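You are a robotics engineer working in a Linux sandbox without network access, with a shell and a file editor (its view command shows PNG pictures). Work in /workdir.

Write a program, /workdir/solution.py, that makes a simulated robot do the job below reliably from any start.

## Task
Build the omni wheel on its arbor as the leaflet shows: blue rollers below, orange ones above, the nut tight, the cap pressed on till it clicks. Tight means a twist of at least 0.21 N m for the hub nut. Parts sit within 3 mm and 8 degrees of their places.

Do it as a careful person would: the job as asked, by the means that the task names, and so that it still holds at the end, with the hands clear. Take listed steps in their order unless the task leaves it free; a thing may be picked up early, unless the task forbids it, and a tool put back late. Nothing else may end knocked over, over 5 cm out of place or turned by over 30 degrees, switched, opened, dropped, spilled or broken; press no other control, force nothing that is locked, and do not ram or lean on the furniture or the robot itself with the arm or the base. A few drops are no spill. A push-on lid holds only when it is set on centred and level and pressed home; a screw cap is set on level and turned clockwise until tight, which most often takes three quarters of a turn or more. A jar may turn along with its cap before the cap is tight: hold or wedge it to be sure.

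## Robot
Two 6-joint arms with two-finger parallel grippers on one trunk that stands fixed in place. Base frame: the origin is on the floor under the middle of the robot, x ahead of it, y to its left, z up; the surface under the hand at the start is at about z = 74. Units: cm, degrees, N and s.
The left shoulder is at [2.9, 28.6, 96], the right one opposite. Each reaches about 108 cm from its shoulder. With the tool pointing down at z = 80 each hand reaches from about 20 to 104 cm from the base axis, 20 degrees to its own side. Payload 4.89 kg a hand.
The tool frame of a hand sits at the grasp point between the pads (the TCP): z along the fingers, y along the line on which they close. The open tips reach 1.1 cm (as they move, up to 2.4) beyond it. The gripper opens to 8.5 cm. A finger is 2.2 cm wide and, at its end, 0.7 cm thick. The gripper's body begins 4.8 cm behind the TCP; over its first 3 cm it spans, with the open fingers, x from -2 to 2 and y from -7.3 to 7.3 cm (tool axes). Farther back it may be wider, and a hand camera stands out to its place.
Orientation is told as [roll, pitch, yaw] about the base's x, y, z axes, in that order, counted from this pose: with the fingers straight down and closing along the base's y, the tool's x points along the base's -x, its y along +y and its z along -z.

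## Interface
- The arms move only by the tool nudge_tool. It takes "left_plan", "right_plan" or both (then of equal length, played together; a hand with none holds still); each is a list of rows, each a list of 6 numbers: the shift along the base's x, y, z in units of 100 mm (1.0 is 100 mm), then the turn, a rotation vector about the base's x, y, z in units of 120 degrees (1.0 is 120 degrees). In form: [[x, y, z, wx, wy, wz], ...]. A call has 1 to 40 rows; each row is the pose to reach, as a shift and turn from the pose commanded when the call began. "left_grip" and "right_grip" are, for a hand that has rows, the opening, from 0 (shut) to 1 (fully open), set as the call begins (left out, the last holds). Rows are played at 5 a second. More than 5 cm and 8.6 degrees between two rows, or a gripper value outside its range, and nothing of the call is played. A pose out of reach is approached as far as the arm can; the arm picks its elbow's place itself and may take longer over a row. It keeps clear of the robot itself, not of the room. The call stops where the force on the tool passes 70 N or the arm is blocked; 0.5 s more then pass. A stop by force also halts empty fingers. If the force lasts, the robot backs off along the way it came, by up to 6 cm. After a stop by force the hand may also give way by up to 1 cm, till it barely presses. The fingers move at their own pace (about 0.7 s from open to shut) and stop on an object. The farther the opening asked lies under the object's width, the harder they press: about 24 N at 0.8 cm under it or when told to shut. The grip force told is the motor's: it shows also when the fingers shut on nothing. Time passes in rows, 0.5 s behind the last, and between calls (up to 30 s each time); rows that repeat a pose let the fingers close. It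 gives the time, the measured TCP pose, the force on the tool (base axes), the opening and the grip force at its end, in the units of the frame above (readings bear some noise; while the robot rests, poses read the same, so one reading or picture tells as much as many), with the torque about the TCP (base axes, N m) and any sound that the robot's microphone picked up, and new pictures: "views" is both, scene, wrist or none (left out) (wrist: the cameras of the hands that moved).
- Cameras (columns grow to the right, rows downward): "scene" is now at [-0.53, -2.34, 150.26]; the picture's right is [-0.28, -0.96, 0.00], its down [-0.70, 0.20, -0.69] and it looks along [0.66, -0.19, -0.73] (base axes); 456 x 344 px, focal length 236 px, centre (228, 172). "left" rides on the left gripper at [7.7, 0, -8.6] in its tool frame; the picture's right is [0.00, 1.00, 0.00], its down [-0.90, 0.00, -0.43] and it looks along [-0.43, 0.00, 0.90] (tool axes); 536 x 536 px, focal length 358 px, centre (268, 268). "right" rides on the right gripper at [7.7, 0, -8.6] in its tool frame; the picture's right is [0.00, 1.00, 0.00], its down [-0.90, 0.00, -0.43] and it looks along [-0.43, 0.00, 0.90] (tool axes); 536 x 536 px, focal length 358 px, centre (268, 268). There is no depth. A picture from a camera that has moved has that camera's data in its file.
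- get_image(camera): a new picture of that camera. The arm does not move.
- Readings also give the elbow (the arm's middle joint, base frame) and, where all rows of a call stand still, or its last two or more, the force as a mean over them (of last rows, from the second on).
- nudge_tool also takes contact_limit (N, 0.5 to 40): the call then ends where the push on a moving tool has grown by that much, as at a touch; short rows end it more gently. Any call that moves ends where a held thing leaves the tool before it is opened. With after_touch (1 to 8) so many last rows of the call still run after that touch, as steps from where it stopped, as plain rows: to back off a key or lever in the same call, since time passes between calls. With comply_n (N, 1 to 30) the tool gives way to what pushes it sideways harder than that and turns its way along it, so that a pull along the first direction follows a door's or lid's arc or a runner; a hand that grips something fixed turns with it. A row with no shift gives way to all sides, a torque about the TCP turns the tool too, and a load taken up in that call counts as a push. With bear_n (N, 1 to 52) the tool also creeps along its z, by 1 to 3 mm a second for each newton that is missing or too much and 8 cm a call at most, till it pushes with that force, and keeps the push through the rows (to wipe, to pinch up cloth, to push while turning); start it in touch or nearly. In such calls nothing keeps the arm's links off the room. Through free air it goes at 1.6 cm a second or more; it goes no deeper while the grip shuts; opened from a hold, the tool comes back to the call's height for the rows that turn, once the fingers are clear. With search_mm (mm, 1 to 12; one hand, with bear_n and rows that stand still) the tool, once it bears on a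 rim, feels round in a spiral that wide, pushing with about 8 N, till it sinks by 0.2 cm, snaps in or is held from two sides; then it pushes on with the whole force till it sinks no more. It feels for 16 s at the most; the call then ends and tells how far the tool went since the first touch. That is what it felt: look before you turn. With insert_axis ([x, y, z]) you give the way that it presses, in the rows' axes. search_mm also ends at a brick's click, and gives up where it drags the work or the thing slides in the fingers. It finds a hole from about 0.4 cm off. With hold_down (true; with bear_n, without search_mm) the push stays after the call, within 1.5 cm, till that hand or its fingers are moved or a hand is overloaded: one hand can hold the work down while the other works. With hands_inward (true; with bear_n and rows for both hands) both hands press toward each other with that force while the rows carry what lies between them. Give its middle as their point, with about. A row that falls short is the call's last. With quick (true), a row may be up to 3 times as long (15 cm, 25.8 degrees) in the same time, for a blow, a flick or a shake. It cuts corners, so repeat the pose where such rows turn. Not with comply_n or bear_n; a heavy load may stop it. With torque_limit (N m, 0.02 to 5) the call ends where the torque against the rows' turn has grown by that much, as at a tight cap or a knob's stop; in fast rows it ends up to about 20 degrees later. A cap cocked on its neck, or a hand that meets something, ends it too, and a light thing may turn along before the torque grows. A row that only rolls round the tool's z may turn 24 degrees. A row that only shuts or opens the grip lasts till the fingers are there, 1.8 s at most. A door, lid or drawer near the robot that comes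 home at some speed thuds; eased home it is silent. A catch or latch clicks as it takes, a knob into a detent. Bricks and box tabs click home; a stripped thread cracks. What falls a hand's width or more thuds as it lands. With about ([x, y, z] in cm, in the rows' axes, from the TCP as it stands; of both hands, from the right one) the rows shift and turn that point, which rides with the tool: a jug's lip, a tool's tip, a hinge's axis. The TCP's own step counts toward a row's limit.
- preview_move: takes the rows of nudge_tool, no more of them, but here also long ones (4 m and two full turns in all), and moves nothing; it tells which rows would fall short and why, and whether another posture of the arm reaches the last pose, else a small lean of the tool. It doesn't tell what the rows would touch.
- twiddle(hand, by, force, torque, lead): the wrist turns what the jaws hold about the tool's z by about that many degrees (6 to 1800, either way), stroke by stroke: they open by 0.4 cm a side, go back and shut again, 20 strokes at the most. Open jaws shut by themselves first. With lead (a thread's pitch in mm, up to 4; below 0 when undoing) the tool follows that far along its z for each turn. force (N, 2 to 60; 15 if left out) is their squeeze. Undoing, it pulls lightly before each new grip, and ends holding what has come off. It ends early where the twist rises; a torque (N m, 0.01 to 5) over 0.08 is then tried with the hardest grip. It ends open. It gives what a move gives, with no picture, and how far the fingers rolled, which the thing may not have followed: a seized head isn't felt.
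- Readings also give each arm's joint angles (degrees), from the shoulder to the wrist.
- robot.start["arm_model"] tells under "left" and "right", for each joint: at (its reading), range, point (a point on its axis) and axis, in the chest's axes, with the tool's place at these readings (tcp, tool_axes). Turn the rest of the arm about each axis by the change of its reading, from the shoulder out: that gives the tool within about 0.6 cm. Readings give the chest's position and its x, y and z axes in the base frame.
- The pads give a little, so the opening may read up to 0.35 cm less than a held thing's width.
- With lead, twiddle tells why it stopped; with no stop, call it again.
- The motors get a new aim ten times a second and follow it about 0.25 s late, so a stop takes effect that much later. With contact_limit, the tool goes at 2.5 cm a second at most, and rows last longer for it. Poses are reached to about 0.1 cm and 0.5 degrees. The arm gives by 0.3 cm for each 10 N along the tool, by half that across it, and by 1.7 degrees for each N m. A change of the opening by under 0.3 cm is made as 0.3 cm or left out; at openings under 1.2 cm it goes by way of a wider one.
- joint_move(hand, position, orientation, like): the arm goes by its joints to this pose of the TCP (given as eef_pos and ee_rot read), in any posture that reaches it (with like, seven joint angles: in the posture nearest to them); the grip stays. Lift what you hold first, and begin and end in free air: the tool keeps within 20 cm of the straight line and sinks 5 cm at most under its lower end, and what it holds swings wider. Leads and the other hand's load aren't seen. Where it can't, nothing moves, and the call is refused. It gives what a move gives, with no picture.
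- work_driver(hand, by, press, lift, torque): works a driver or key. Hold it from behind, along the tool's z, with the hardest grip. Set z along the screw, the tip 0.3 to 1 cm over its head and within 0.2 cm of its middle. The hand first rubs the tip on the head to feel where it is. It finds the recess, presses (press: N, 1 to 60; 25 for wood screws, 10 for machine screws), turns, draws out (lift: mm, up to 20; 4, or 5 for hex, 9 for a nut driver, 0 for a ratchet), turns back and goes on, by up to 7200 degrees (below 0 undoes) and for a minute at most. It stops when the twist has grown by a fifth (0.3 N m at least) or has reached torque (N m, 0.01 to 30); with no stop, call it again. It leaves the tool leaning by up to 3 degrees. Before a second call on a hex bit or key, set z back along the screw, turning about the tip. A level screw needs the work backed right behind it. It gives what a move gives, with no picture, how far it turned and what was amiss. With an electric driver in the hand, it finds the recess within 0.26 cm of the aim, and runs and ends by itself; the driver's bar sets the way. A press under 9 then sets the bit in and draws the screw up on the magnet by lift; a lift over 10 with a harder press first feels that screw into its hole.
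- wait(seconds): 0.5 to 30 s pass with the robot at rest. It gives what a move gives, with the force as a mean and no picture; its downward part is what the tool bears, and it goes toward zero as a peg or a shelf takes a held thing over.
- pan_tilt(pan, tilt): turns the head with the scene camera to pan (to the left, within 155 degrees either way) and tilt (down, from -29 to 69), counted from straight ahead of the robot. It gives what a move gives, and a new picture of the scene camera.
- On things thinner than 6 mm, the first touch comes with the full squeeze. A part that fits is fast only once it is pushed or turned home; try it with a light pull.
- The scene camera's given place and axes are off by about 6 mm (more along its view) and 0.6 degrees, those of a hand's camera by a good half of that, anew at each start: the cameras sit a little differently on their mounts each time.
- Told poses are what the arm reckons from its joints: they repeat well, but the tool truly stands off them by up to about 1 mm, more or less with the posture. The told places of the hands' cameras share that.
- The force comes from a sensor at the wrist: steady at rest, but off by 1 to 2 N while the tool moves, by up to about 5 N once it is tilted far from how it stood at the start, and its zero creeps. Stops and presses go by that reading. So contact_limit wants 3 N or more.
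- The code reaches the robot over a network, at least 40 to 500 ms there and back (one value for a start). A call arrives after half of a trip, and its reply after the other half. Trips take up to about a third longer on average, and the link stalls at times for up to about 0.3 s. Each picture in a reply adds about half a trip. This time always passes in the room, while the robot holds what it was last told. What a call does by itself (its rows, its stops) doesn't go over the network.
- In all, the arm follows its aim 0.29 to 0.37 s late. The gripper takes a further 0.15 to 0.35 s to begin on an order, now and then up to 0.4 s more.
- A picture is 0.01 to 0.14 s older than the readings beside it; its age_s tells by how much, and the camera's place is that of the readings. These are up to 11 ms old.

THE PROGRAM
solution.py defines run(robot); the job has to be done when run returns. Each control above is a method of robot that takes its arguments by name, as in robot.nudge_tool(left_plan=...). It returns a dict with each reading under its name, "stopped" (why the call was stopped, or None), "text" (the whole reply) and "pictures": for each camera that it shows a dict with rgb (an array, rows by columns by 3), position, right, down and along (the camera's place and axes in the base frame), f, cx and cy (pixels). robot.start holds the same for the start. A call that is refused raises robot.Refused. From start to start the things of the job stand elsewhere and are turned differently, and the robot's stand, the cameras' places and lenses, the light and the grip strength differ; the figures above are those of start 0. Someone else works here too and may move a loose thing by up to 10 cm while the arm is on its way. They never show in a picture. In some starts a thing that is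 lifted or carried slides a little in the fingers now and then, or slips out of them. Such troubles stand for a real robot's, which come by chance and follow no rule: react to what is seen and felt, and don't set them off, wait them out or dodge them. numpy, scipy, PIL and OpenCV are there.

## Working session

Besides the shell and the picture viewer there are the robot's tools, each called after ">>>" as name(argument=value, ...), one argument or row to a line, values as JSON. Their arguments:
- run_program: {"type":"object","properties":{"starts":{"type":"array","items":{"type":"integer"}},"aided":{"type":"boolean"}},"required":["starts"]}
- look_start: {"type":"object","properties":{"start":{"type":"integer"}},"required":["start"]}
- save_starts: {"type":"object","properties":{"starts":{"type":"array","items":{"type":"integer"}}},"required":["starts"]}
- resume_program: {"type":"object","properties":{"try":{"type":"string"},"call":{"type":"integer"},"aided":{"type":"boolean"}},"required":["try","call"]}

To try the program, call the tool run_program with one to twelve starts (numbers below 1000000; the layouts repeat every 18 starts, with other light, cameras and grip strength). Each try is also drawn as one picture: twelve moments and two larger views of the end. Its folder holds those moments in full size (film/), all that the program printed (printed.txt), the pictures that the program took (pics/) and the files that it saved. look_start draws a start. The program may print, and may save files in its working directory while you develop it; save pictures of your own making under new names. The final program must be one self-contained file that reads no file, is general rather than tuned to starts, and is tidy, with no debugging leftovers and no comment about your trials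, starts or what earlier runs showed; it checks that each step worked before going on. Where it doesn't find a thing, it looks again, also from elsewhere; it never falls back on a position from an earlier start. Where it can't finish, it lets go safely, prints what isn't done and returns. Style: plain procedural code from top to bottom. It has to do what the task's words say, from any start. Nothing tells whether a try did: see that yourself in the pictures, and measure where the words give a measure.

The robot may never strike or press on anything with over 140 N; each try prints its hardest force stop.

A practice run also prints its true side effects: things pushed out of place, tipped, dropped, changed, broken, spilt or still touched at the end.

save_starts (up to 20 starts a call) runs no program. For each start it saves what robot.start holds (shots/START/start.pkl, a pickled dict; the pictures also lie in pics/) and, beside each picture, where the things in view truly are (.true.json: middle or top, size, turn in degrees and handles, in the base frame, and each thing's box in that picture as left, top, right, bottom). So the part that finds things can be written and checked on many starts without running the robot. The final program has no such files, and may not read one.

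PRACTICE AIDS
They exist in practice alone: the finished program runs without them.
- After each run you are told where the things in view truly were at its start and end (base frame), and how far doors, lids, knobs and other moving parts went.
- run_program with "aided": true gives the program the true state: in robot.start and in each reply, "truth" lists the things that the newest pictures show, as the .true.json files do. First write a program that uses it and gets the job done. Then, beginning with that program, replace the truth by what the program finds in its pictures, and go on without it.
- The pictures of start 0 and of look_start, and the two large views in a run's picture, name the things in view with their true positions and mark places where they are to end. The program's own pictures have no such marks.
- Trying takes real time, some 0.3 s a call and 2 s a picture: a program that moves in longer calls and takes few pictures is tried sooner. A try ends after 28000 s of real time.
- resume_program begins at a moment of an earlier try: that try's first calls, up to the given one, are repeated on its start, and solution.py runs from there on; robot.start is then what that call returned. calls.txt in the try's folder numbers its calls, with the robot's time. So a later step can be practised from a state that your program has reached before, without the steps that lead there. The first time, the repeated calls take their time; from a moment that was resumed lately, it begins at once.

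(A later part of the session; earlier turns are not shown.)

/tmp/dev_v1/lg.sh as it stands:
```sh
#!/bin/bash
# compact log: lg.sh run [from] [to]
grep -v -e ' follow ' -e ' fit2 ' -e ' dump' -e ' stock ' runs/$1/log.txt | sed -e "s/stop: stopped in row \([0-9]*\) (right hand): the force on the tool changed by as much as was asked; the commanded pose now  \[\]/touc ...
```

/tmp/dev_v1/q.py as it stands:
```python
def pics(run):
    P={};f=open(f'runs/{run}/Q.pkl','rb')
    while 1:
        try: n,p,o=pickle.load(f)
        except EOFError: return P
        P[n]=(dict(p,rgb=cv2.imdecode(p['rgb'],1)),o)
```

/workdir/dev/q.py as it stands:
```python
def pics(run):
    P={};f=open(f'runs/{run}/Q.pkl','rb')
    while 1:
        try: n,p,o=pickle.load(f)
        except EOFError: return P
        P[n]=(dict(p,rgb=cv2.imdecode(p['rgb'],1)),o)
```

```bash
cd /workdir; for s in 0 1 2 3; do echo == $s; grep -E "PICK|DROPPED|TRUTH|RECOVERED|GAVE|UNFINISHED|LAY DOWN|grasp |UNCONF|\* " runs/018_start$s/log.txt | cut -c1-190; done
```

```text
== 0
  82 #38 grasp True [ 61.08 -18.01  76.99] yaw 0 lean [-0. -0.] o3.2 m0.50 c0.00 open 1.81 held cap [-0.06  0.08  2.1 ] ax [-0.004  0.005 -1.   ] yaw -179.9 s0.39 n38
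  82 #38 PICK cap 0 True
  89 #40   * nudge_tool {'right_grip': 1.0} stop: None ['heard: thud'] F [0.0, -0.5, 0.3] T [0.07, 0.01, 0.0] o 8.53
  89 #40 DROPPED cap
  91 #41 TRUTH [('hub cap', [75.7, 3.5, 75.1], 90, -125.0)]
 138 #62 grasp True [75.25  3.68 76.97] yaw -36 lean [-11. -24.] o3.2 m0.01 c0.07 open 1.81 held cap [ 0.38 -0.    1.94] ax [ 0.925  0.003 -0.381] yaw 108.0 s0.94 n36
 138 #62 PICK cap 0 False
 156 #64   * nudge_tool {'contact_limit': 3} stop: stopped in row 16 (right hand): the force on the tool changed by as much as was asked; the commanded pose now  [] F [2.2, -0.4, 1.1] T [0.0
 160 #66 LAY DOWN
 179 #74 grasp True [ 75.35 -29.51  76.99] yaw 0 lean [-0. -0.] o3.2 m0.50 c0.00 open 1.76 held cap [-0.02  0.01  2.05] ax [-0.    -0.001 -1.   ] yaw -179.8 s0.50 n34
 179 #74 PICK cap 1 True
 179 #74 RECOVERED cap
 191 #76   * nudge_tool {'contact_limit': 3} stop: stopped in row 20 (right hand): the force on the tool changed by as much as was asked; the commanded pose now  [] F [0.1, -0.6, 1.3] T [0.0
 194 #78 LAY DOWN
 212 #86 grasp True [ 76.12 -29.52  76.99] yaw 0 lean [-0. -0.] o3.2 m0.50 c0.00 open 1.68 held cap [0.02 0.   2.13] ax [ 0.001  0.002 -1.   ] yaw -179.8 s0.44 n32
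 212 #86 PICK cap 0 True
 218 #88   * nudge_tool {'right_grip': 1.0} stop: None ['heard: thud'] F [0.0, -0.1, 0.4] T [0.01, 0.0, -0.02] o 8.53
 218 #88 DROPPED cap
 221 #89 TRUTH [('hub cap', [81.6, -28.4, 74.9], 180, -141.0)]
 269 #110 grasp True [ 81.76 -28.4   76.99] yaw 0 lean [-0. -0.] o3.2 m0.50 c0.00 open 1.81 held cap [ 0.05 -0.    2.12] ax [-0.002  0.001 -1.   ] yaw 179.8 s0.47 n36
 269 #110 PICK cap 0 True
 269 #110 RECOVERED cap
 280 #112   * nudge_tool {'contact_limit': 3} stop: stopped in row 19 (right hand): the force on the tool changed by as much as was asked; the commanded pose now  [] F [0.1, -0.4, 1.0] T [0.
 284 #114 LAY DOWN
 301 #122 grasp True [81.47 -0.61 77.93] yaw 13 lean [-0.  0.] o4.7 m0.06 c0.10 open 3.92 held carrier [0.02 0.2  1.67] ax [ 0.001  0.003 -1.   ] yaw 161.9 s0.76 n487
 301 #122 PICK carrier 0 True
 307 #124 DROPPED carrier
 310 #125 TRUTH [('middle carrier', [70.8, -10.0, 77.2], 6, 131.0), ('lower carrier', [80.6, -14.5, 80.1], 0, -90.0)]
 358 #146 grasp True [70.64 -9.84 79.86] yaw -13 lean [-0. -6.] o4.7 m0.06 c0.10 open 3.92 held carrier [-0.02 -0.2   1.63] ax [ 0.002 -0.002 -1.   ] yaw 125.8 s0.70 n481
 358 #146 PICK carrier 0 True
 358 #146 RECOVERED carrier
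 369 #148   * nudge_tool {'contact_limit': 3} stop: stopped in row 20 (right hand): the force on the tool changed by as much as was asked; the commanded pose now  [] F [0.6, 0.0, 1.1] T [-0.
 373 #150 LAY DOWN
 389 #158 grasp True [ 76.2  -27.96  76.99] yaw 0 lean [-0. -0.] o3.2 m0.50 c0.00 open 1.76 held cap [ 0.05 -0.    2.13] ax [ 0.001 -0.003 -1.   ] yaw 179.9 s0.47 n34
 389 #158 PICK cap 0 True
 394 #160   * nudge_tool {'right_grip': 1.0} stop: None ['heard: thud'] F [0.1, -0.1, 0.0] T [-0.01, 0.03, 0.01] o 8.48
 394 #160 DROPPED cap
 396 #161 TRUTH [('hub cap', [82.2, -24.8, 75.1], 90, 111.0)]
 438 #182 grasp True [ 81.59 -24.99  77.04] yaw 22 lean [ 11. -31.] o3.2 m0.53 c-0.05 open 1.81 held cap [ 0.42 -0.01  2.06] ax [ 0.886 -0.002 -0.463] yaw 179.8 s0.47 n36
 438 #182 PICK cap 0 False
 449 #184   * nudge_tool {'contact_limit': 3} stop: stopped in row 16 (right hand): the force on the tool changed by as much as was asked; the commanded pose now  [] F [2.0, -0.3, 0.7] T [0.
 453 #186 LAY DOWN
 470 #194 grasp True [ 75.01 -29.46  76.99] yaw 0 lean [-0. -0.] o3.2 m0.50 c0.00 open 1.76 held cap [-0.08  0.02  2.13] ax [ 0.001  0.002 -1.   ] yaw -179.8 s0.32 n34
 470 #194 PICK cap 1 True
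 470 #194 RECOVERED cap
 480 #196   * nudge_tool {'contact_limit': 3} stop: stopped in row 20 (right hand): the force on the tool changed by as much as was asked; the commanded pose now  [] F [0.3, -0.2, 1.1] T [-0
 483 #198 LAY DOWN
 498 #206 grasp True [ 83.1  -37.14  77.4 ] yaw 13 lean [ 0. -0.] o5.3 m0.23 c0.01 open 3.92 held cover [ 0.   -0.21  1.63] ax [-0.004  0.003 -1.   ] yaw 126.0 s0.89 n276
 498 #206 PICK cover 0 True
 504 #208 DROPPED cover
 507 #209 TRUTH [('wheel cover', [78.9, -23.0, 77.3], 28, -137.0)]
 553 #230 grasp True [ 78.47 -23.92  79.51] yaw 10 lean [ 25. -12.] o5.3 m0.24 c0.00 open 3.92 held cover [ 0.07 -0.21  1.66] ax [-0.002  0.003 -1.   ] yaw 125.9 s0.85 n278
 553 #230 PICK cover 0 True
 553 #230 RECOVERED cover
 562 #232   * nudge_tool {'contact_limit': 3} stop: stopped in row 19 (right hand): the force on the tool changed by as much as was asked; the commanded pose now  [] F [0.2, -0.8, 0.6] T [0.
 565 #234 LAY DOWN
 580 #242 grasp True [61.07 -7.5  77.63] yaw -15 lean [0. 1.] o4.8 m0.49 c0.01 open 3.28 held washer [-0.    0.01  1.94] ax [-0.003 -0.003 -1.   ] yaw 164.9 s0.62 n71
 580 #242 PICK washer 0 True
 584 #243   * nudge_tool {} stop: stopped in row 9 (right hand): the held thing left the tool; the commanded pose is now the measured one [] F [0.2, -0.3, 0.1] T [0.0, 0.04, 0.0] o 0.0
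 585 #244 DROPPED washer
 588 #245 TRUTH [('hub washer', [75.8, -20.5, 74.8], 16, 130.0)]
 628 #266 grasp True [ 75.43 -20.87  76.96] yaw 45 lean [ 10. -11.] o4.8 m0.26 c0.22 open 3.4 held washer [0.06 0.   2.07] ax [-0.002  0.001 -1.   ] yaw -135.0 s0.79 n71
 628 #266 PICK washer 0 True
 628 #266 RECOVERED washer
 641 #268   * nudge_tool {'contact_limit': 3} stop: stopped in row 19 (right hand): the force on the tool changed by as much as was asked; the commanded pose now  [] F [0.4, -0.5, 0.7] T [0.
 644 #270 LAY DOWN
== 1
  81 #38 grasp True [ 76.29 -41.39  77.09] yaw 0 lean [-0. -0.] o3.2 m0.50 c0.00 open 1.76 held cap [ 0.05 -0.08  2.04] ax [ 0.    -0.001 -1.   ] yaw -180.0 s0.41 n34
  81 #38 PICK cap 0 True
  86 #40   * nudge_tool {'right_grip': 1.0} stop: None ['heard: thud'] F [-0.5, -0.1, 0.5] T [0.02, -0.08, 0.0] o 8.51
  86 #40 DROPPED cap
  89 #41 TRUTH [('hub cap', [84.1, -38.3, 74.9], 0, -97.0)]
 125 #58   UNCONFIRMED cap [ 84.24 -38.54  74.24] ax [-0.007  0.014  1.   ] yaw 0.0 s0.00 n49 False
 125 #58 PICK cap 0 False
 172 #79 grasp True [ 78.87 -42.55  77.09] yaw 0 lean [-0. -0.] o3.2 m0.50 c0.00 open 1.76 held cap [-0.04 -0.01  2.08] ax [-0.006  0.002 -1.   ] yaw 179.9 s0.47 n34
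 172 #79 PICK cap 1 True
 172 #79 RECOVERED cap
 184 #81   * nudge_tool {'contact_limit': 3} stop: stopped in row 20 (right hand): the force on the tool changed by as much as was asked; the commanded pose now  [] F [-0.3, -0.2, 1.5] T [0.
 188 #83 LAY DOWN
 207 #91 grasp True [ 77.73 -42.46  77.09] yaw 0 lean [-0. -0.] o3.2 m0.50 c0.00 open 1.76 held cap [ 0.04 -0.01  2.1 ] ax [ 0.001  0.004 -1.   ] yaw -179.7 s0.47 n34
 207 #91 PICK cap 0 True
 212 #93   * nudge_tool {'right_grip': 1.0} stop: None ['heard: thud'] F [-0.1, -0.3, 0.7] T [0.04, -0.02, 0.0] o 8.47
 212 #93 DROPPED cap
 214 #94 TRUTH [('hub cap', [77.2, -38.8, 74.9], 0, -65.0)]
 262 #115 grasp True [ 77.21 -38.82  77.09] yaw 30 lean [ 0. -0.] o3.2 m0.49 c0.01 open 1.8 held cap [-0.04 -0.01  2.09] ax [-0.003 -0.001 -1.   ] yaw -150.0 s0.47 n36
 262 #115 PICK cap 0 True
 262 #115 RECOVERED cap
 273 #117   * nudge_tool {'contact_limit': 3} stop: stopped in row 20 (right hand): the force on the tool changed by as much as was asked; the commanded pose now  [] F [-0.2, -0.3, 1.7] T [0
 277 #119 LAY DOWN
 296 #127 grasp True [83.23 -9.63 78.04] yaw 4 lean [ 0. -0.] o4.7 m0.07 c0.09 open 3.92 held carrier [-0.01  0.19  1.62] ax [-0.002 -0.001 -1.   ] yaw 162.1 s0.79 n486
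 296 #127 PICK carrier 0 True
 301 #129 DROPPED carrier
 304 #130 TRUTH [('middle carrier', [87.3, -19.3, 77.2], 24, -18.0), ('lower carrier', [80.6, -24.5, 80.1], 0, -90.0)]
 407 #151 grasp True [ 88.01 -18.34  79.75] yaw -14 lean [-17.   9.] o4.7 m-0.15 c0.31 open 3.92 held carrier [-0.02 -0.2   1.58] ax [-0.201  0.016 -0.979] yaw 125.3 s0.74 n487
 407 #151 PICK carrier 0 True
 407 #151 RECOVERED carrier
 419 #153   * nudge_tool {'contact_limit': 3} stop: stopped in row 18 (right hand): the force on the tool changed by as much as was asked; the commanded pose now  [] F [0.7, -0.6, 1.1] T [0.
 422 #155 LAY DOWN
 438 #163 grasp True [ 77.72 -42.47  77.09] yaw 0 lean [-0. -0.] o3.2 m0.50 c0.00 open 1.8 held cap [-0.05 -0.02  2.13] ax [-0.026  0.013 -1.   ] yaw 179.6 s0.44 n36
 438 #163 PICK cap 0 True
 442 #165   * nudge_tool {'right_grip': 1.0} stop: None ['heard: thud'] F [0.2, 0.0, 0.1] T [0.02, 0.03, -0.01] o 8.51
 442 #165 DROPPED cap
 444 #166 TRUTH [('hub cap', [77.8, -37.4, 74.9], 0, -108.0)]
 484 #187 grasp True [ 77.86 -37.39  77.09] yaw 75 lean [ 0. -0.] o3.2 m0.39 c0.03 open 1.8 held cap [ 0.1  -0.02  2.11] ax [-0.028  0.015 -1.   ] yaw -105.3 s0.47 n38
 484 #187 PICK cap 0 True
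 484 #187 RECOVERED cap
 496 #189   * nudge_tool {'contact_limit': 3} stop: stopped in row 19 (right hand): the force on the tool changed by as much as was asked; the commanded pose now  [] F [0.1, -0.4, 0.6] T [0.
 499 #191 LAY DOWN
 515 #199 grasp True [ 85.29 -49.95  77.55] yaw -1 lean [ 0. -0.] o5.3 m0.24 c0.00 open 3.92 held cover [0.06 0.21 1.61] ax [-0.028  0.02  -0.999] yaw 161.7 s0.86 n281
 515 #199 PICK cover 0 True
 524 #201 DROPPED cover
 526 #202 TRUTH [('wheel cover', [88.3, -16.2, 76.2], 14, 176.0)]
 568 #223 grasp True [ 88.71 -16.34  78.85] yaw -3 lean [-3.  4.] o5.3 m-0.15 c0.21 open 3.92 held cover [0.08 0.19 1.64] ax [-0.205  0.018 -0.979] yaw 161.6 s0.86 n295
 568 #223 PICK cover 0 True
 568 #223 RECOVERED cover
 579 #225   * nudge_tool {'contact_limit': 3} stop: stopped in row 18 (right hand): the force on the tool changed by as much as was asked; the commanded pose now  [] F [0.9, -0.7, 0.3] T [0.
 582 #227 LAY DOWN
 597 #235 grasp True [ 61.17 -17.42  77.71] yaw 0 lean [-1.  1.] o4.8 m0.50 c0.00 open 3.41 held washer [0.09 0.02 1.92] ax [-0.028  0.017 -0.999] yaw 179.6 s0.75 n71
 597 #235 PICK washer 0 True
 603 #237 DROPPED washer
 606 #238 TRUTH [('hub washer', [73.8, -30.1, 74.3], 180, -49.0)]
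 653 #261 grasp False [ 73.87 -30.06  76.54] yaw 15 lean [-0.  0.] o4.8 m0.05 c0.01 open 4.75 held None
 653 #261 PICK washer 0 False
 700 #284 grasp False [ 73.8  -29.57  76.54] yaw 15 lean [-0.  0.] o4.8 m-0.20 c0.01 open 4.75 held None
 700 #284 PICK washer 1 False
 745 #304   * nudge_tool {'right_grip': 0.0} stop: stopped in row 1 (right hand): the held thing left the tool; the commanded pose is now the measured one [] F [0.7, -0.7, 2.0] T [0.11, 0.06
 751 #307 grasp False [ 73.72 -29.17  76.54] yaw 15 lean [-0.  0.] o4.8 m-0.45 c0.01 open 4.84 held None
 751 #307 PICK washer 2 False
 803 #328 grasp True [ 73.64 -28.54  76.54] yaw 15 lean [-0.  0.] o4.8 m-0.20 c0.01 open 3.12 held washer [ 0.07 -0.02  2.03] ax [ 0.001 -0.    -1.   ] yaw -164.9 s0.53 n66
 803 #328 PICK washer 3 True
 803 #328 RECOVERED washer
 817 #330   * nudge_tool {'contact_limit': 3} stop: stopped in row 19 (right hand): the force on the tool changed by as much as was asked; the commanded pose now  [] F [0.2, -0.8, 1.1] T [0.
 820 #332 LAY DOWN
== 2
  77 #34   UNCONFIRMED cap [ 90.4  -23.56  74.16] ax [0.002 0.008 1.   ] yaw -0.0 s0.00 n49 False
  77 #34 PICK cap 0 False
 125 #57 grasp False [ 88.36 -18.54  76.92] yaw 0 lean [-0. 10.] o3.2 m0.29 c0.21 open 3.16 held None
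 125 #57 PICK cap 1 False
 174 #78 grasp True [ 88.3  -18.71  76.92] yaw -30 lean [5. 9.] o3.2 m0.28 c0.22 open 1.8 held cap [ 0.01 -0.03  2.08] ax [ 0.168 -0.001 -0.986] yaw 149.6 s0.37 n35
 174 #78 PICK cap 2 False
 187 #80   * nudge_tool {'contact_limit': 3} stop: stopped in row 20 (right hand): the force on the tool changed by as much as was asked; the commanded pose now  [] F [-0.1, -0.2, -0.1] T [0
 191 #82 LAY DOWN
 209 #90 grasp True [ 86.61 -26.54  76.96] yaw 0 lean [-0. -0.] o3.2 m0.50 c0.00 open 1.8 held cap [-0.1   0.01  2.09] ax [ 0.001 -0.002 -1.   ] yaw 179.8 s0.39 n36
 209 #90 PICK cap 3 True
 214 #92   * nudge_tool {'right_grip': 1.0} stop: None ['heard: thud'] F [-0.9, 0.0, -0.5] T [0.0, -0.18, -0.02] o 8.48
 214 #92 DROPPED cap
 217 #93 TRUTH [('hub cap', [84.0, -26.6, 74.9], 0, 171.0)]
 266 #114 grasp True [ 83.97 -26.65  76.95] yaw 0 lean [-0. -0.] o3.2 m0.50 c0.00 open 1.8 held cap [ 0.   -0.06  2.14] ax [-0.004  0.002 -1.   ] yaw 179.9 s0.44 n36
 266 #114 PICK cap 0 True
 266 #114 RECOVERED cap
 277 #116   * nudge_tool {'contact_limit': 3} stop: stopped in row 20 (right hand): the force on the tool changed by as much as was asked; the commanded pose now  [] F [-1.1, -0.2, 0.2] T [0
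 280 #118 LAY DOWN
 298 #126 grasp True [ 88.21 -26.48  76.95] yaw 0 lean [-0. -0.] o3.2 m0.50 c0.00 open 1.76 held cap [-0.01 -0.07  2.15] ax [-0.     0.002 -1.   ] yaw 180.0 s0.40 n35
 298 #126 PICK cap 0 True
 304 #128   * nudge_tool {'right_grip': 1.0} stop: None ['heard: thud'] F [-0.5, -0.2, 0.1] T [0.05, -0.08, 0.0] o 8.52
 304 #128 DROPPED cap
 307 #129 TRUTH [('hub cap', [81.9, -6.8, 74.9], 180, 129.0)]
 359 #151 grasp True [81.86 -6.03 76.74] yaw 90 lean [-38.  -0.] o3.2 m0.18 c0.09 open 1.8 held cap [-0.41 -0.01  2.17] ax [-0.528  0.004  0.849] yaw -90.3 s0.94 n35
 359 #151 PICK cap 0 False
 374 #153   * nudge_tool {'contact_limit': 3} stop: stopped in row 17 (right hand): the force on the tool changed by as much as was asked; the commanded pose now  [] F [-1.7, -0.6, 1.2] T [0
 378 #155 LAY DOWN
 397 #163 grasp True [61.65  9.2  77.01] yaw 2 lean [-1. 33.] o3.2 m0.56 c-0.06 open 1.8 held cap [-0.3  -0.33  1.94] ax [-0.794  0.    -0.608] yaw 180.0 s0.64 n42
 397 #163 PICK cap 1 False
 410 #165   * nudge_tool {'contact_limit': 3} stop: stopped in row 16 (right hand): the force on the tool changed by as much as was asked; the commanded pose now  [] F [-1.6, -0.9, 1.1] T [0
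 414 #167 LAY DOWN
 430 #175 grasp True [61.06  9.8  76.95] yaw 0 lean [-0. -0.] o3.2 m0.50 c0.00 open 1.8 held cap [-0.04 -0.06  2.16] ax [-0.    -0.002 -1.   ] yaw -179.9 s0.53 n36
 430 #175 PICK cap 2 True
 430 #175 RECOVERED cap
 440 #177   * nudge_tool {'contact_limit': 3} stop: stopped in row 20 (right hand): the force on the tool changed by as much as was asked; the commanded pose now  [] F [-0.6, -0.1, 0.9] T [0
 442 #179 LAY DOWN
 458 #187 grasp True [87.3  12.38 77.78] yaw 2 lean [  1. -19.] o4.7 m-0.25 c0.35 open 3.92 held carrier [ 0.01 -0.21  1.63] ax [-0.323  0.002 -0.946] yaw 124.6 s0.71 n486
 458 #187 PICK carrier 0 True
 465 #189 DROPPED carrier
 467 #190 TRUTH [('middle carrier', [88.6, -18.3, 77.1], 22, 73.0), ('lower carrier', [80.6, -14.5, 80.1], 0, -90.0)]
 570 #211 grasp True [ 89.08 -18.91  79.66] yaw -34 lean [ 7. 10.] o4.7 m-0.16 c0.31 open 3.92 held carrier [-0.01  0.18  1.66] ax [-0.174  0.003 -0.985] yaw 90.0 s0.61 n492
 570 #211 PICK carrier 0 True
 570 #211 RECOVERED carrier
 578 #213   * nudge_tool {'contact_limit': 3} stop: stopped in row 3 (right hand): the force on the tool changed by as much as was asked; the commanded pose now l [] F [0.9, -1.2, 3.6] T [-0
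 582 #215 LAY DOWN
 596 #223 grasp True [76.1   9.48 76.95] yaw 0 lean [-0. -0.] o3.2 m0.50 c0.00 open 1.8 held cap [-0.04 -0.06  2.05] ax [-0.002  0.004 -1.   ] yaw 179.9 s0.49 n35
 596 #223 PICK cap 0 True
 601 #225   * nudge_tool {'right_grip': 1.0} stop: None ['heard: thud'] F [-0.4, -0.9, 0.0] T [0.12, -0.09, 0.0] o 8.52
 601 #225 DROPPED cap
 603 #226 TRUTH [('hub cap', [81.2, 5.2, 74.9], 0, 165.0)]
 698 #247 grasp True [81.13  5.08 76.95] yaw 15 lean [-0. -0.] o3.2 m0.49 c0.01 open 1.76 held cap [-0.06 -0.01  2.12] ax [ 0.001  0.002 -1.   ] yaw -165.0 s0.47 n34
 698 #247 PICK cap 0 True
 698 #247 RECOVERED cap
 708 #249   * nudge_tool {'contact_limit': 3} stop: stopped in row 20 (right hand): the force on the tool changed by as much as was asked; the commanded pose now  [] F [0.1, -0.5, 0.6] T [0.
 711 #251 LAY DOWN
 727 #259 grasp True [ 85.06 -36.87  77.36] yaw 17 lean [-0. -0.] o5.3 m0.23 c0.01 open 3.92 held cover [ 0.   -0.22  1.63] ax [-0.001  0.003 -1.   ] yaw -162.1 s0.92 n274
 727 #259 PICK cover 0 True
 732 #261 DROPPED cover
 734 #262 TRUTH [('wheel cover', [77.9, -26.5, 76.5], 18, 35.0)]
 834 #283 grasp True [ 78.5  -26.93  78.8 ] yaw -2 lean [ 6. 17.] o5.3 m0.24 c0.00 open 3.92 held cover [-0.04  0.19  1.68] ax [-0.002  0.    -1.   ] yaw 161.6 s0.84 n281
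 834 #283 PICK cover 0 True
 834 #283 RECOVERED cover
 845 #285   * nudge_tool {'contact_limit': 3} stop: stopped in row 19 (right hand): the force on the tool changed by as much as was asked; the commanded pose now  [] F [-0.5, -0.6, 0.5] T [0
 848 #287 LAY DOWN
 864 #295 grasp True [60.95 -7.55 77.52] yaw 0 lean [-1. -1.] o4.8 m0.50 c0.00 open 3.4 held washer [-0.03  0.    1.94] ax [ 0.002 -0.    -1.   ] yaw -180.0 s0.69 n71
 864 #295 PICK washer 0 True
 871 #297 DROPPED washer
 874 #298 TRUTH [('hub washer', [83.7, -10.4, 74.9], 180, -98.0)]
1172 #337 UNFINISHED no loose part of the kind 'washer' was found
== 3
  85 #38 grasp True [ 86.3  -36.43  77.  ] yaw 0 lean [-0. -0.] o3.2 m0.50 c0.00 open 1.8 held cap [ 0.02 -0.06  2.05] ax [-0.003  0.001 -1.   ] yaw 179.9 s0.50 n36
  85 #38 PICK cap 0 True
  90 #40   * nudge_tool {'right_grip': 1.0} stop: None ['heard: thud'] F [-0.1, 0.2, 0.1] T [-0.06, 0.01, 0.0] o 8.52
  90 #40 DROPPED cap
  92 #41 TRUTH [('hub cap', [86.0, -33.5, 74.9], 0, 48.0)]
 134 #62 grasp True [ 86.02 -33.46  76.99] yaw -15 lean [-0. -0.] o3.2 m0.49 c0.01 open 1.8 held cap [-0.06 -0.    2.12] ax [-0.001 -0.001 -1.   ] yaw 164.8 s0.51 n35
 134 #62 PICK cap 0 True
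 134 #62 RECOVERED cap
 146 #64   * nudge_tool {'contact_limit': 3} stop: stopped in row 20 (right hand): the force on the tool changed by as much as was asked; the commanded pose now  [] F [0.0, 0.1, 1.0] T [-0.0
 150 #66 LAY DOWN
 168 #74 grasp True [ 88.08 -36.3   76.99] yaw 0 lean [-0. -0.] o3.2 m0.50 c0.00 open 1.8 held cap [-0.05 -0.04  2.12] ax [ 0.001 -0.003 -1.   ] yaw -180.0 s0.61 n36
 168 #74 PICK cap 0 True
 175 #76   * nudge_tool {'right_grip': 1.0} stop: None ['heard: thud'] F [-0.2, 0.2, 0.3] T [-0.05, -0.05, 0.0] o 8.52
 175 #76 DROPPED cap
 178 #77 TRUTH [('hub cap', [84.1, -7.5, 74.9], 0, 61.0)]
 224 #98 grasp True [84.1  -7.43 77.  ] yaw 0 lean [-0. -0.] o3.2 m0.50 c0.00 open 1.8 held cap [-0.11 -0.03  2.09] ax [ 0.001  0.003 -1.   ] yaw 180.0 s0.42 n36
 224 #98 PICK cap 0 True
 224 #98 RECOVERED cap
 234 #100   * nudge_tool {'contact_limit': 3} stop: stopped in row 20 (right hand): the force on the tool changed by as much as was asked; the commanded pose now  [] F [-0.2, -0.1, 1.0] T [0
 239 #102 LAY DOWN
 257 #110 grasp True [82.61  3.66 77.92] yaw 0 lean [ 0. -0.] o4.7 m0.07 c0.09 open 3.91 held carrier [-0.07 -0.21  1.67] ax [ 0. -0. -1.] yaw 126.0 s0.74 n479
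 257 #110 PICK carrier 0 True
 266 #112 DROPPED carrier
 268 #113 TRUTH [('middle carrier', [80.8, -39.7, 76.7], 9, -60.0), ('lower carrier', [80.6, -24.5, 80.1], 0, -90.0)]
 313 #134 grasp True [ 80.87 -39.8   79.39] yaw 12 lean [9. 2.] o4.7 m0.06 c0.09 open 3.91 held carrier [-0.   -0.21  1.63] ax [-0.    -0.002 -1.   ] yaw 125.7 s0.77 n479
 313 #134 PICK carrier 0 True
 313 #134 RECOVERED carrier
 327 #136   * nudge_tool {'contact_limit': 3} stop: stopped in row 20 (right hand): the force on the tool changed by as much as was asked; the commanded pose now  [] F [0.4, 0.5, 0.8] T [-0.
 330 #138 LAY DOWN
 348 #146 grasp True [85.09 -7.83 77.  ] yaw 0 lean [-0. -0.] o3.2 m0.50 c0.00 open 1.8 held cap [-0.07 -0.01  2.1 ] ax [-0.006 -0.003 -1.   ] yaw -179.9 s0.34 n35
 348 #146 PICK cap 0 True
 353 #148   * nudge_tool {'right_grip': 1.0} stop: None ['heard: thud'] F [-0.1, 0.3, 0.6] T [-0.05, -0.02, 0.01] o 8.52
 353 #148 DROPPED cap
 356 #149 TRUTH [('hub cap', [72.5, -1.4, 75.1], 90, 93.0)]
 399 #170 grasp True [72.34 -1.35 77.18] yaw 4 lean [  1. -19.] o3.2 m-0.59 c0.18 open 1.75 held cap [ 0.46 -0.    1.96] ax [ 0.968  0.    -0.251] yaw 179.6 s0.49 n35
 399 #170 PICK cap 0 False
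 414 #172   * nudge_tool {'contact_limit': 3} stop: stopped in row 15 (right hand): the force on the tool changed by as much as was asked; the commanded pose now  [] F [-1.2, 2.5, -0.6] T [-
 418 #174 LAY DOWN
 435 #182 grasp True [ 75.12 -48.3   76.99] yaw 0 lean [-0. -0.] o3.2 m0.50 c0.00 open 1.75 held cap [-0.04 -0.05  2.09] ax [ 0.002 -0.003 -1.   ] yaw 180.0 s0.42 n36
 435 #182 PICK cap 1 True
 435 #182 RECOVERED cap
 446 #184   * nudge_tool {'contact_limit': 3} stop: stopped in row 20 (right hand): the force on the tool changed by as much as was asked; the commanded pose now  [] F [0.0, 0.4, 0.9] T [-0.
 449 #186 LAY DOWN
 464 #194 grasp True [ 83.12 -46.42  77.41] yaw 13 lean [ 0. -0.] o5.3 m0.23 c0.01 open 3.91 held cover [-0.04 -0.22  1.64] ax [-0.004  0.001 -1.   ] yaw 126.0 s0.86 n278
 464 #194 PICK cover 0 True
 469 #196 DROPPED cover
 472 #197 TRUTH [('wheel cover', [90.0, -25.3, 77.0], 26, 32.0)]
 512 #214   UNCONFIRMED cover [ 80.41 -24.51  78.24] ax [-0.005 -0.01   1.   ] yaw 71.9 s0.39 n365 True
 512 #214 PICK cover 0 False
 552 #231   UNCONFIRMED cover [ 80.49 -24.44  78.3 ] ax [-0.042 -0.009  0.999] yaw 71.7 s0.38 n341 True
 552 #231 PICK cover 1 False
 587 #248   UNCONFIRMED cover [ 80.4  -24.39  78.28] ax [-0.029 -0.019  0.999] yaw 73.3 s0.37 n382 True
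 587 #248 PICK cover 2 False
 633 #269 grasp True [ 80.57 -24.21  79.71] yaw -56 lean [-2. -3.] o5.3 m-1.02 c0.02 open 3.91 held cover [0.01 0.17 1.62] ax [ 0.001 -0.009 -1.   ] yaw 53.2 s0.30 n292
 633 #269 PICK cover 3 True
 633 #269 RECOVERED cover
 644 #271   * nudge_tool {'contact_limit': 3} stop: stopped in row 16 (right hand): the force on the tool changed by as much as was asked; the commanded pose now  [] F [0.0, 0.0, 0.2] T [-0.
 648 #273 LAY DOWN
 665 #281 grasp True [ 61.04 -17.38  77.55] yaw 0 lean [-1.  0.] o4.8 m0.50 c0.00 open 3.41 held washer [0.   0.02 1.96] ax [-0.004  0.003 -1.   ] yaw -179.9 s0.72 n71
 665 #281 PICK washer 0 True
 673 #283   * nudge_tool {'right_grip': 1.0} stop: None ['heard: thud'] F [0.5, 0.3, -0.4] T [-0.06, 0.06, 0.01] o 8.52
 673 #283 DROPPED washer
 675 #284 TRUTH [('hub washer', [82.9, -34.3, 74.3], 0, -90.0)]
 714 #305 grasp True [ 80.07 -36.6   77.14] yaw -48 lean [ 5. -6.] o3.4 m0.41 c0.06 open 1.92 held blue [ 0.1  -0.03  1.87] ax [ 0.999 -0.032 -0.002] yaw -1.9 s0.50 n46
 714 #305 PICK washer 0 False
 724 #307   * nudge_tool {'contact_limit': 3} stop: stopped in row 20 (right hand): the force on the tool changed by as much as was asked; the commanded pose now  [] F [-0.1, 0.3, 1.2] T [-0
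 728 #309 LAY DOWN
 755 #319 grasp False [ 82.91 -34.23  76.61] yaw -45 lean [-0. -0.] o4.8 m0.16 c0.22 open 4.75 held None
 755 #319 PICK washer 1 False
 807 #342 grasp False [ 82.7  -34.42  76.61] yaw 105 lean [-0. -0.] o4.8 m0.14 c0.24 open 4.75 held None
 807 #342 PICK washer 2 False
 853 #363 grasp True [ 86.59 -36.25  77.  ] yaw 0 lean [-0. -0.] o3.2 m0.50 c0.00 open 1.75 held cap [-0.1  0.   2.1] ax [-0.005 -0.002 -1.   ] yaw 180.0 s0.39 n36
 853 #363 PICK washer 3 False
 863 #365   * nudge_tool {'contact_limit': 3} stop: stopped in row 20 (right hand): the force on the tool changed by as much as was asked; the commanded pose now  [] F [0.0, 0.1, 1.1] T [-0.
 867 #367 LAY DOWN
 886 #377 grasp False [ 82.73 -34.43  76.61] yaw 60 lean [-0.  0.] o4.8 m0.16 c0.22 open 4.87 held None
 886 #377 PICK washer 4 False
 930 #400 grasp False [ 82.97 -34.47  76.61] yaw -45 lean [0. 0.] o4.8 m-0.09 c0.22 open 4.8 held None
 930 #400 PICK washer 5 False
 970 #421 grasp True [ 82.99 -34.47  76.61] yaw 60 lean [-0.  0.] o4.8 m-0.09 c0.22 open 3.17 held washer [ 0.06 -0.    2.06] ax [-0.001 -0.001 -1.   ] yaw -120.1 s0.69 n67
 970 #421 PICK washer 6 True
 970 #421 RECOVERED washer
 978 #423   * nudge_tool {'contact_limit': 3} stop: stopped in row 8 (right hand): the force on the tool changed by as much as was asked; the commanded pose now l [] F [-0.2, -0.7, 1.5] T [0
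 982 #425 LAY DOWN
```

```bash
cd /workdir; cat dev/lg.sh; W=230 dev/lg.sh 018_start1 255 330; echo; W=230 dev/lg.sh 018_start3 310 345; echo;  W=230 dev/lg.sh 018_start2 50 60; echo; W=230 dev/lg.sh 018_start0 100 110
```

```text
#!/bin/bash
# compact log: lg.sh run [from] [to]
grep -v -e ' take ' -e ' follow ' -e ' fit2 ' -e ' dump' -e ' stock ' runs/$1/log.txt | sed -e "s/stop: stopped in row \([0-9]*\) (right hand): the force on the tool changed by as much as was asked; the commanded pose now  \[\]/touch\1/" -e "s/\* nudge_tool {'contact_limit': [0-9.]*}//" -e 's/  */ /g' -e 's/\[ /[/g' | awk -v a=${2:-0} -v b=${3:-9999} '{n=substr($2,2)+0; if(n>=a&&n<=b)print}' | cut -c1-${W:-170}
 653 #261 grasp False [73.87 -30.06 76.54] yaw 15 lean [-0. 0.] o4.8 m0.05 c0.01 open 4.75 held None
 653 #261 PICK washer 0 False
 700 #284 grasp False [73.8 -29.57 76.54] yaw 15 lean [-0. 0.] o4.8 m-0.20 c0.01 open 4.75 held None
 700 #284 PICK washer 1 False
 745 #304 * nudge_tool {'right_grip': 0.0} stop: stopped in row 1 (right hand): the held thing left the tool; the commanded pose is now the measured one [] F [0.7, -0.7, 2.0] T [0.11, 0.06, 0.0] o 0.0
 751 #307 grasp False [73.72 -29.17 76.54] yaw 15 lean [-0. 0.] o4.8 m-0.45 c0.01 open 4.84 held None
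 751 #307 PICK washer 2 False
 803 #328 grasp True [73.64 -28.54 76.54] yaw 15 lean [-0. 0.] o4.8 m-0.20 c0.01 open 3.12 held washer [0.07 -0.02 2.03] ax [0.001 -0. -1. ] yaw -164.9 s0.53 n66
 803 #328 PICK washer 3 True
 803 #328 RECOVERED washer
 817 #330 touch19 F [0.2, -0.8, 1.1] T [0.11, 0.03, 0.0] o 3.12

 755 #319 grasp False [82.91 -34.23 76.61] yaw -45 lean [-0. -0.] o4.8 m0.16 c0.22 open 4.75 held None
 755 #319 PICK washer 1 False
 807 #342 grasp False [82.7 -34.42 76.61] yaw 105 lean [-0. -0.] o4.8 m0.14 c0.24 open 4.75 held None
 807 #342 PICK washer 2 False

 125 #57 grasp False [88.36 -18.54 76.92] yaw 0 lean [-0. 10.] o3.2 m0.29 c0.21 open 3.16 held None
 125 #57 PICK cap 1 False

 269 #110 grasp True [81.76 -28.4 76.99] yaw 0 lean [-0. -0.] o3.2 m0.50 c0.00 open 1.81 held cap [0.05 -0. 2.12] ax [-0.002 0.001 -1. ] yaw 179.8 s0.47 n36
 269 #110 PICK cap 0 True
 269 #110 RECOVERED cap
```

```bash
cd /workdir; cat dev/o.py dev/v2.py dev/t21.py; sed -n 255,265p runs/018_start1/calls.txt | cut -c1-300
```

```text
import time,glob,sys
for f in ('p1_shapes','p2_vision','p3_motion','p4_survey','p5_handle','p6_build','xc','q'): exec(open(f'dev/{f}.py').read())
def st(run,n):
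    ns=[int(f.split('_')[-1][:-4]) for f in glob.glob(f'runs/{run}/state_*.pkl')];m=max(k for k in ns if k<=n)
    vars(state).update(pickle.load(open(f'runs/{run}/state_{m}.pkl','rb')))
def V(run,a,b):
    P=pics(run);return [make_view(*P[k]) for k in sorted(P) if a<=k<=b]
# v2.py zoom half run:n[:cx:cy] ...
import sys,pickle,cv2,numpy as np
exec(open('dev/q.py').read());z=float(sys.argv[1]);h=int(sys.argv[2]);ims=[];cache={}
for a in sys.argv[3:]:
    run,n,*c=a.split(':');cx,cy=(int(c[0]),int(c[1])) if c else (268,310)
    if run not in cache: cache={run:pics(run)}
    P=cache[run];n=min(P,key=lambda k:abs(k-int(n)))
    im=cv2.copyMakeBorder(P[n][0]['rgb'],300,300,300,300,0)[cy+300-h:cy+300+h,cx+300-h:cx+300+h]
    im=cv2.resize(im,None,fx=z,fy=z,interpolation=cv2.INTER_CUBIC);im=np.clip(255*(im/255)**.8,0,255).astype(np.uint8);cv2.putText(im,run[4:]+' '+str(n),(4,18),0,.5,(255,255,0),2);ims.append(im)
cols=max(1,min(len(ims),int(1500/(2*h*z))))
while len(ims)%cols: ims.append(ims[0]*0)
cv2.imwrite('view/a.png',np.vstack([np.hstack(ims[i:i+cols]) for i in range(0,len(ims),cols)])[...,::-1])
exec(open('dev/o.py').read());import re
def test(t,vs,tag):
    postures = [LEVEL, 180 * heading(0)] + [90 * heading(way) for way in range(0, 360, 45)]
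    F=[refine(dict(t, R=turned(lean)), vs, [0.5, 0.5, 0.5, 12, 12, 0], CLOSING_IN) for lean in postures]
    M=[(f["support"] + 0.1 * (f["R"][2, 2] > 0.9) + 0.1 * sum(mouth_votes(f, v) for v in vs),f) for f in F];M.sort(key=lambda m:-m[0]);b=M[0][1]
    o=[m for m in M if m[1]['R'][:,2]@b['R'][:,2]<.8][0]
    th=refine(posture_of(t,vs),vs,doubt_about('cap'),CLOSING_IN);state.failed_grips=[];state.held=None;state.loose=[];g=plan_grip(settled(th) or th)
    print(tag,' '.join('%.2f/%.0f,%.0f'%(m,np.degrees(np.arccos(f['R'][2,2])),bearing(f['R'][:,2])) for m,f in (M[0],o)),'z%.2f'%(th['p'][2]-state.floor),bool(settled(th)),'grip m%.2f lean %.0f rel %.0f'%(g['merit'],np.linalg.norm(lean_and_yaw(g['R'])[0]),np.degrees(np.arccos(-relative(th,g)['R'][2,2]))))
for run in ('017_start16','017_start35'):
    st(run,31);P=pics(run)
    for kind,t,ns,tr in pickle.load(open(f'runs/{run}/R.pkl','rb')):
        if kind=='cap': test(shifted(t,-CAP*UP),[make_view(*P[n]) for n in ns],'tilt %d'%tr[0]['tilt'])
for run in sorted(glob.glob('runs/01[45]_*')):
    run=run[5:];m=re.findall(r'#(\d+) +fit2 cap \[([^]]*)\]',open(f'runs/{run}/log.txt').read())
    if m:
        n=int(m[0][0]);st(run,n);P=pics(run);test(upright('cap',np.array(m[0][1].split(),float)-CAP*UP+[.2,-.2,0],0),[make_view(*P[k]) for k in (n-2,n)],run)
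255 535.0 s get_image
256 537.4 s nudge_tool
257 537.7 s get_image
258 547.4 s nudge_tool
259 547.6 s get_image
260 552.4 s nudge_tool
261 552.6 s get_image
262 554.6 s nudge_tool
263 557.9 s nudge_tool
264 560.6 s nudge_tool
265 560.9 s get_image
```

```bash
cd /workdir; awk '{n=substr($2,2)+0; if(n>=250&&n<=330)print}' runs/018_start1/log.txt | cut -c1-200 | grep -v stock; python3 dev/v2.py 2 90 018_start0:103 018_start0:105 018_start0:107 018_start0:110 018_start2:144 018_start2:146 018_start1:257 018_start1:259 018_start1:328 018_start2:52 018_start2:54 018_start2:56
```

```text
 629 #251 take washer [ 73.85 -30.03  74.54] ax [-0.002  0.016  1.   ] yaw -0.0 s0.82 n413 | [ 73.84 -29.99  76.61] yaw 15 lean [-1. -0.] o4.2 m-0.08 c0.30
 641 #255   fit2 washer [ 73.93 -30.07  74.48] ax [ 0.013 -0.006  1.   ] yaw -0.0 s0.71 n162 settled True
 641 #255   follow washer [ 73.87 -30.06  74.62] ax [0. 0. 1.] yaw -0.0 s0.64 n83 d [-0.06  0.01 -0.  ]
 649 #259   follow washer [ 73.79 -29.62  74.62] ax [0. 0. 1.] yaw -0.0 s0.58 n36 d [-0.08  0.44 -0.  ]
 653 #261 grasp False [ 73.87 -30.06  76.54] yaw 15 lean [-0.  0.] o4.8 m0.05 c0.01 open 4.75 held None
 653 #261 PICK washer 0 False
 678 #274 take washer [ 73.77 -29.54  74.52] ax [0.002 0.013 1.   ] yaw -0.0 s0.80 n418 | [ 73.77 -29.52  76.6 ] yaw 15 lean [-1.  0.] o4.8 m-0.35 c0.21
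 689 #278   fit2 washer [ 73.84 -29.59  74.56] ax [ 0.029 -0.005  1.   ] yaw -0.0 s0.63 n164 settled True
 689 #278   follow washer [ 73.8  -29.57  74.62] ax [0. 0. 1.] yaw -0.0 s0.60 n83 d [-0.04  0.03 -0.  ]
 697 #282   follow washer [ 73.9  -29.18  74.62] ax [0. 0. 1.] yaw -0.0 s0.50 n34 d [ 0.1   0.39 -0.  ]
 700 #284 grasp False [ 73.8  -29.57  76.54] yaw 15 lean [-0.  0.] o4.8 m-0.20 c0.01 open 4.75 held None
 700 #284 PICK washer 1 False
 725 #297 take washer [ 73.72 -29.15  74.55] ax [0.008 0.016 1.   ] yaw -0.0 s0.80 n423 | [ 73.73 -29.12  76.62] yaw 15 lean [-1.  0.] o4.8 m-0.55 c0.21
 738 #301   fit2 washer [ 73.79 -29.19  74.53] ax [ 0.032 -0.011  0.999] yaw -0.0 s0.66 n164 settled True
 738 #301   follow washer [ 73.72 -29.17  74.62] ax [0. 0. 1.] yaw -0.0 s0.58 n83 d [-0.07  0.02 -0.  ]
 745 #304   * nudge_tool {'right_grip': 0.0} stop: stopped in row 1 (right hand): the held thing left the tool; the commanded pose is now the measured one [] F [0.7, -0.7, 2.0] T [0.11, 0.06, 0.0] o 0
 746 #305   follow washer [ 73.92 -29.06  74.62] ax [0. 0. 1.] yaw -0.0 s0.35 n37 d [0.2  0.11 0.  ]
 751 #307 grasp False [ 73.72 -29.17  76.54] yaw 15 lean [-0.  0.] o4.8 m-0.45 c0.01 open 4.84 held None
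 751 #307 PICK washer 2 False
 781 #320 take washer [ 73.63 -28.53  74.53] ax [-0.006  0.006  1.   ] yaw -0.0 s0.80 n427 | [ 73.62 -28.52  76.61] yaw 15 lean [-0. -0.] o4.8 m-0.22 c0.21
 794 #324   fit2 washer [ 73.68 -28.58  74.49] ax [-0.025 -0.04   0.999] yaw -0.0 s0.67 n160 settled True
 794 #324   follow washer [ 73.64 -28.54  74.62] ax [0. 0. 1.] yaw -0.0 s0.64 n83 d [-0.04  0.04 -0.  ]
 803 #328   follow washer [ 73.63 -28.62  74.62] ax [-0.  0.  1.] yaw -0.0 s0.53 n66 d [-0.01 -0.07 -0.  ]
 803 #328 grasp True [ 73.64 -28.54  76.54] yaw 15 lean [-0.  0.] o4.8 m-0.20 c0.01 open 3.12 held washer [ 0.07 -0.02  2.03] ax [ 0.001 -0.    -1.   ] yaw -164.9 s0.53 n66
 803 #328 PICK washer 3 True
 803 #328 RECOVERED washer
 817 #330   * nudge_tool {'contact_limit': 3} stop: stopped in row 19 (right hand): the force on the tool changed by as much as was asked; the commanded pose now  [] F [0.2, -0.8, 1.1] T [0.11, 0.03, 
```

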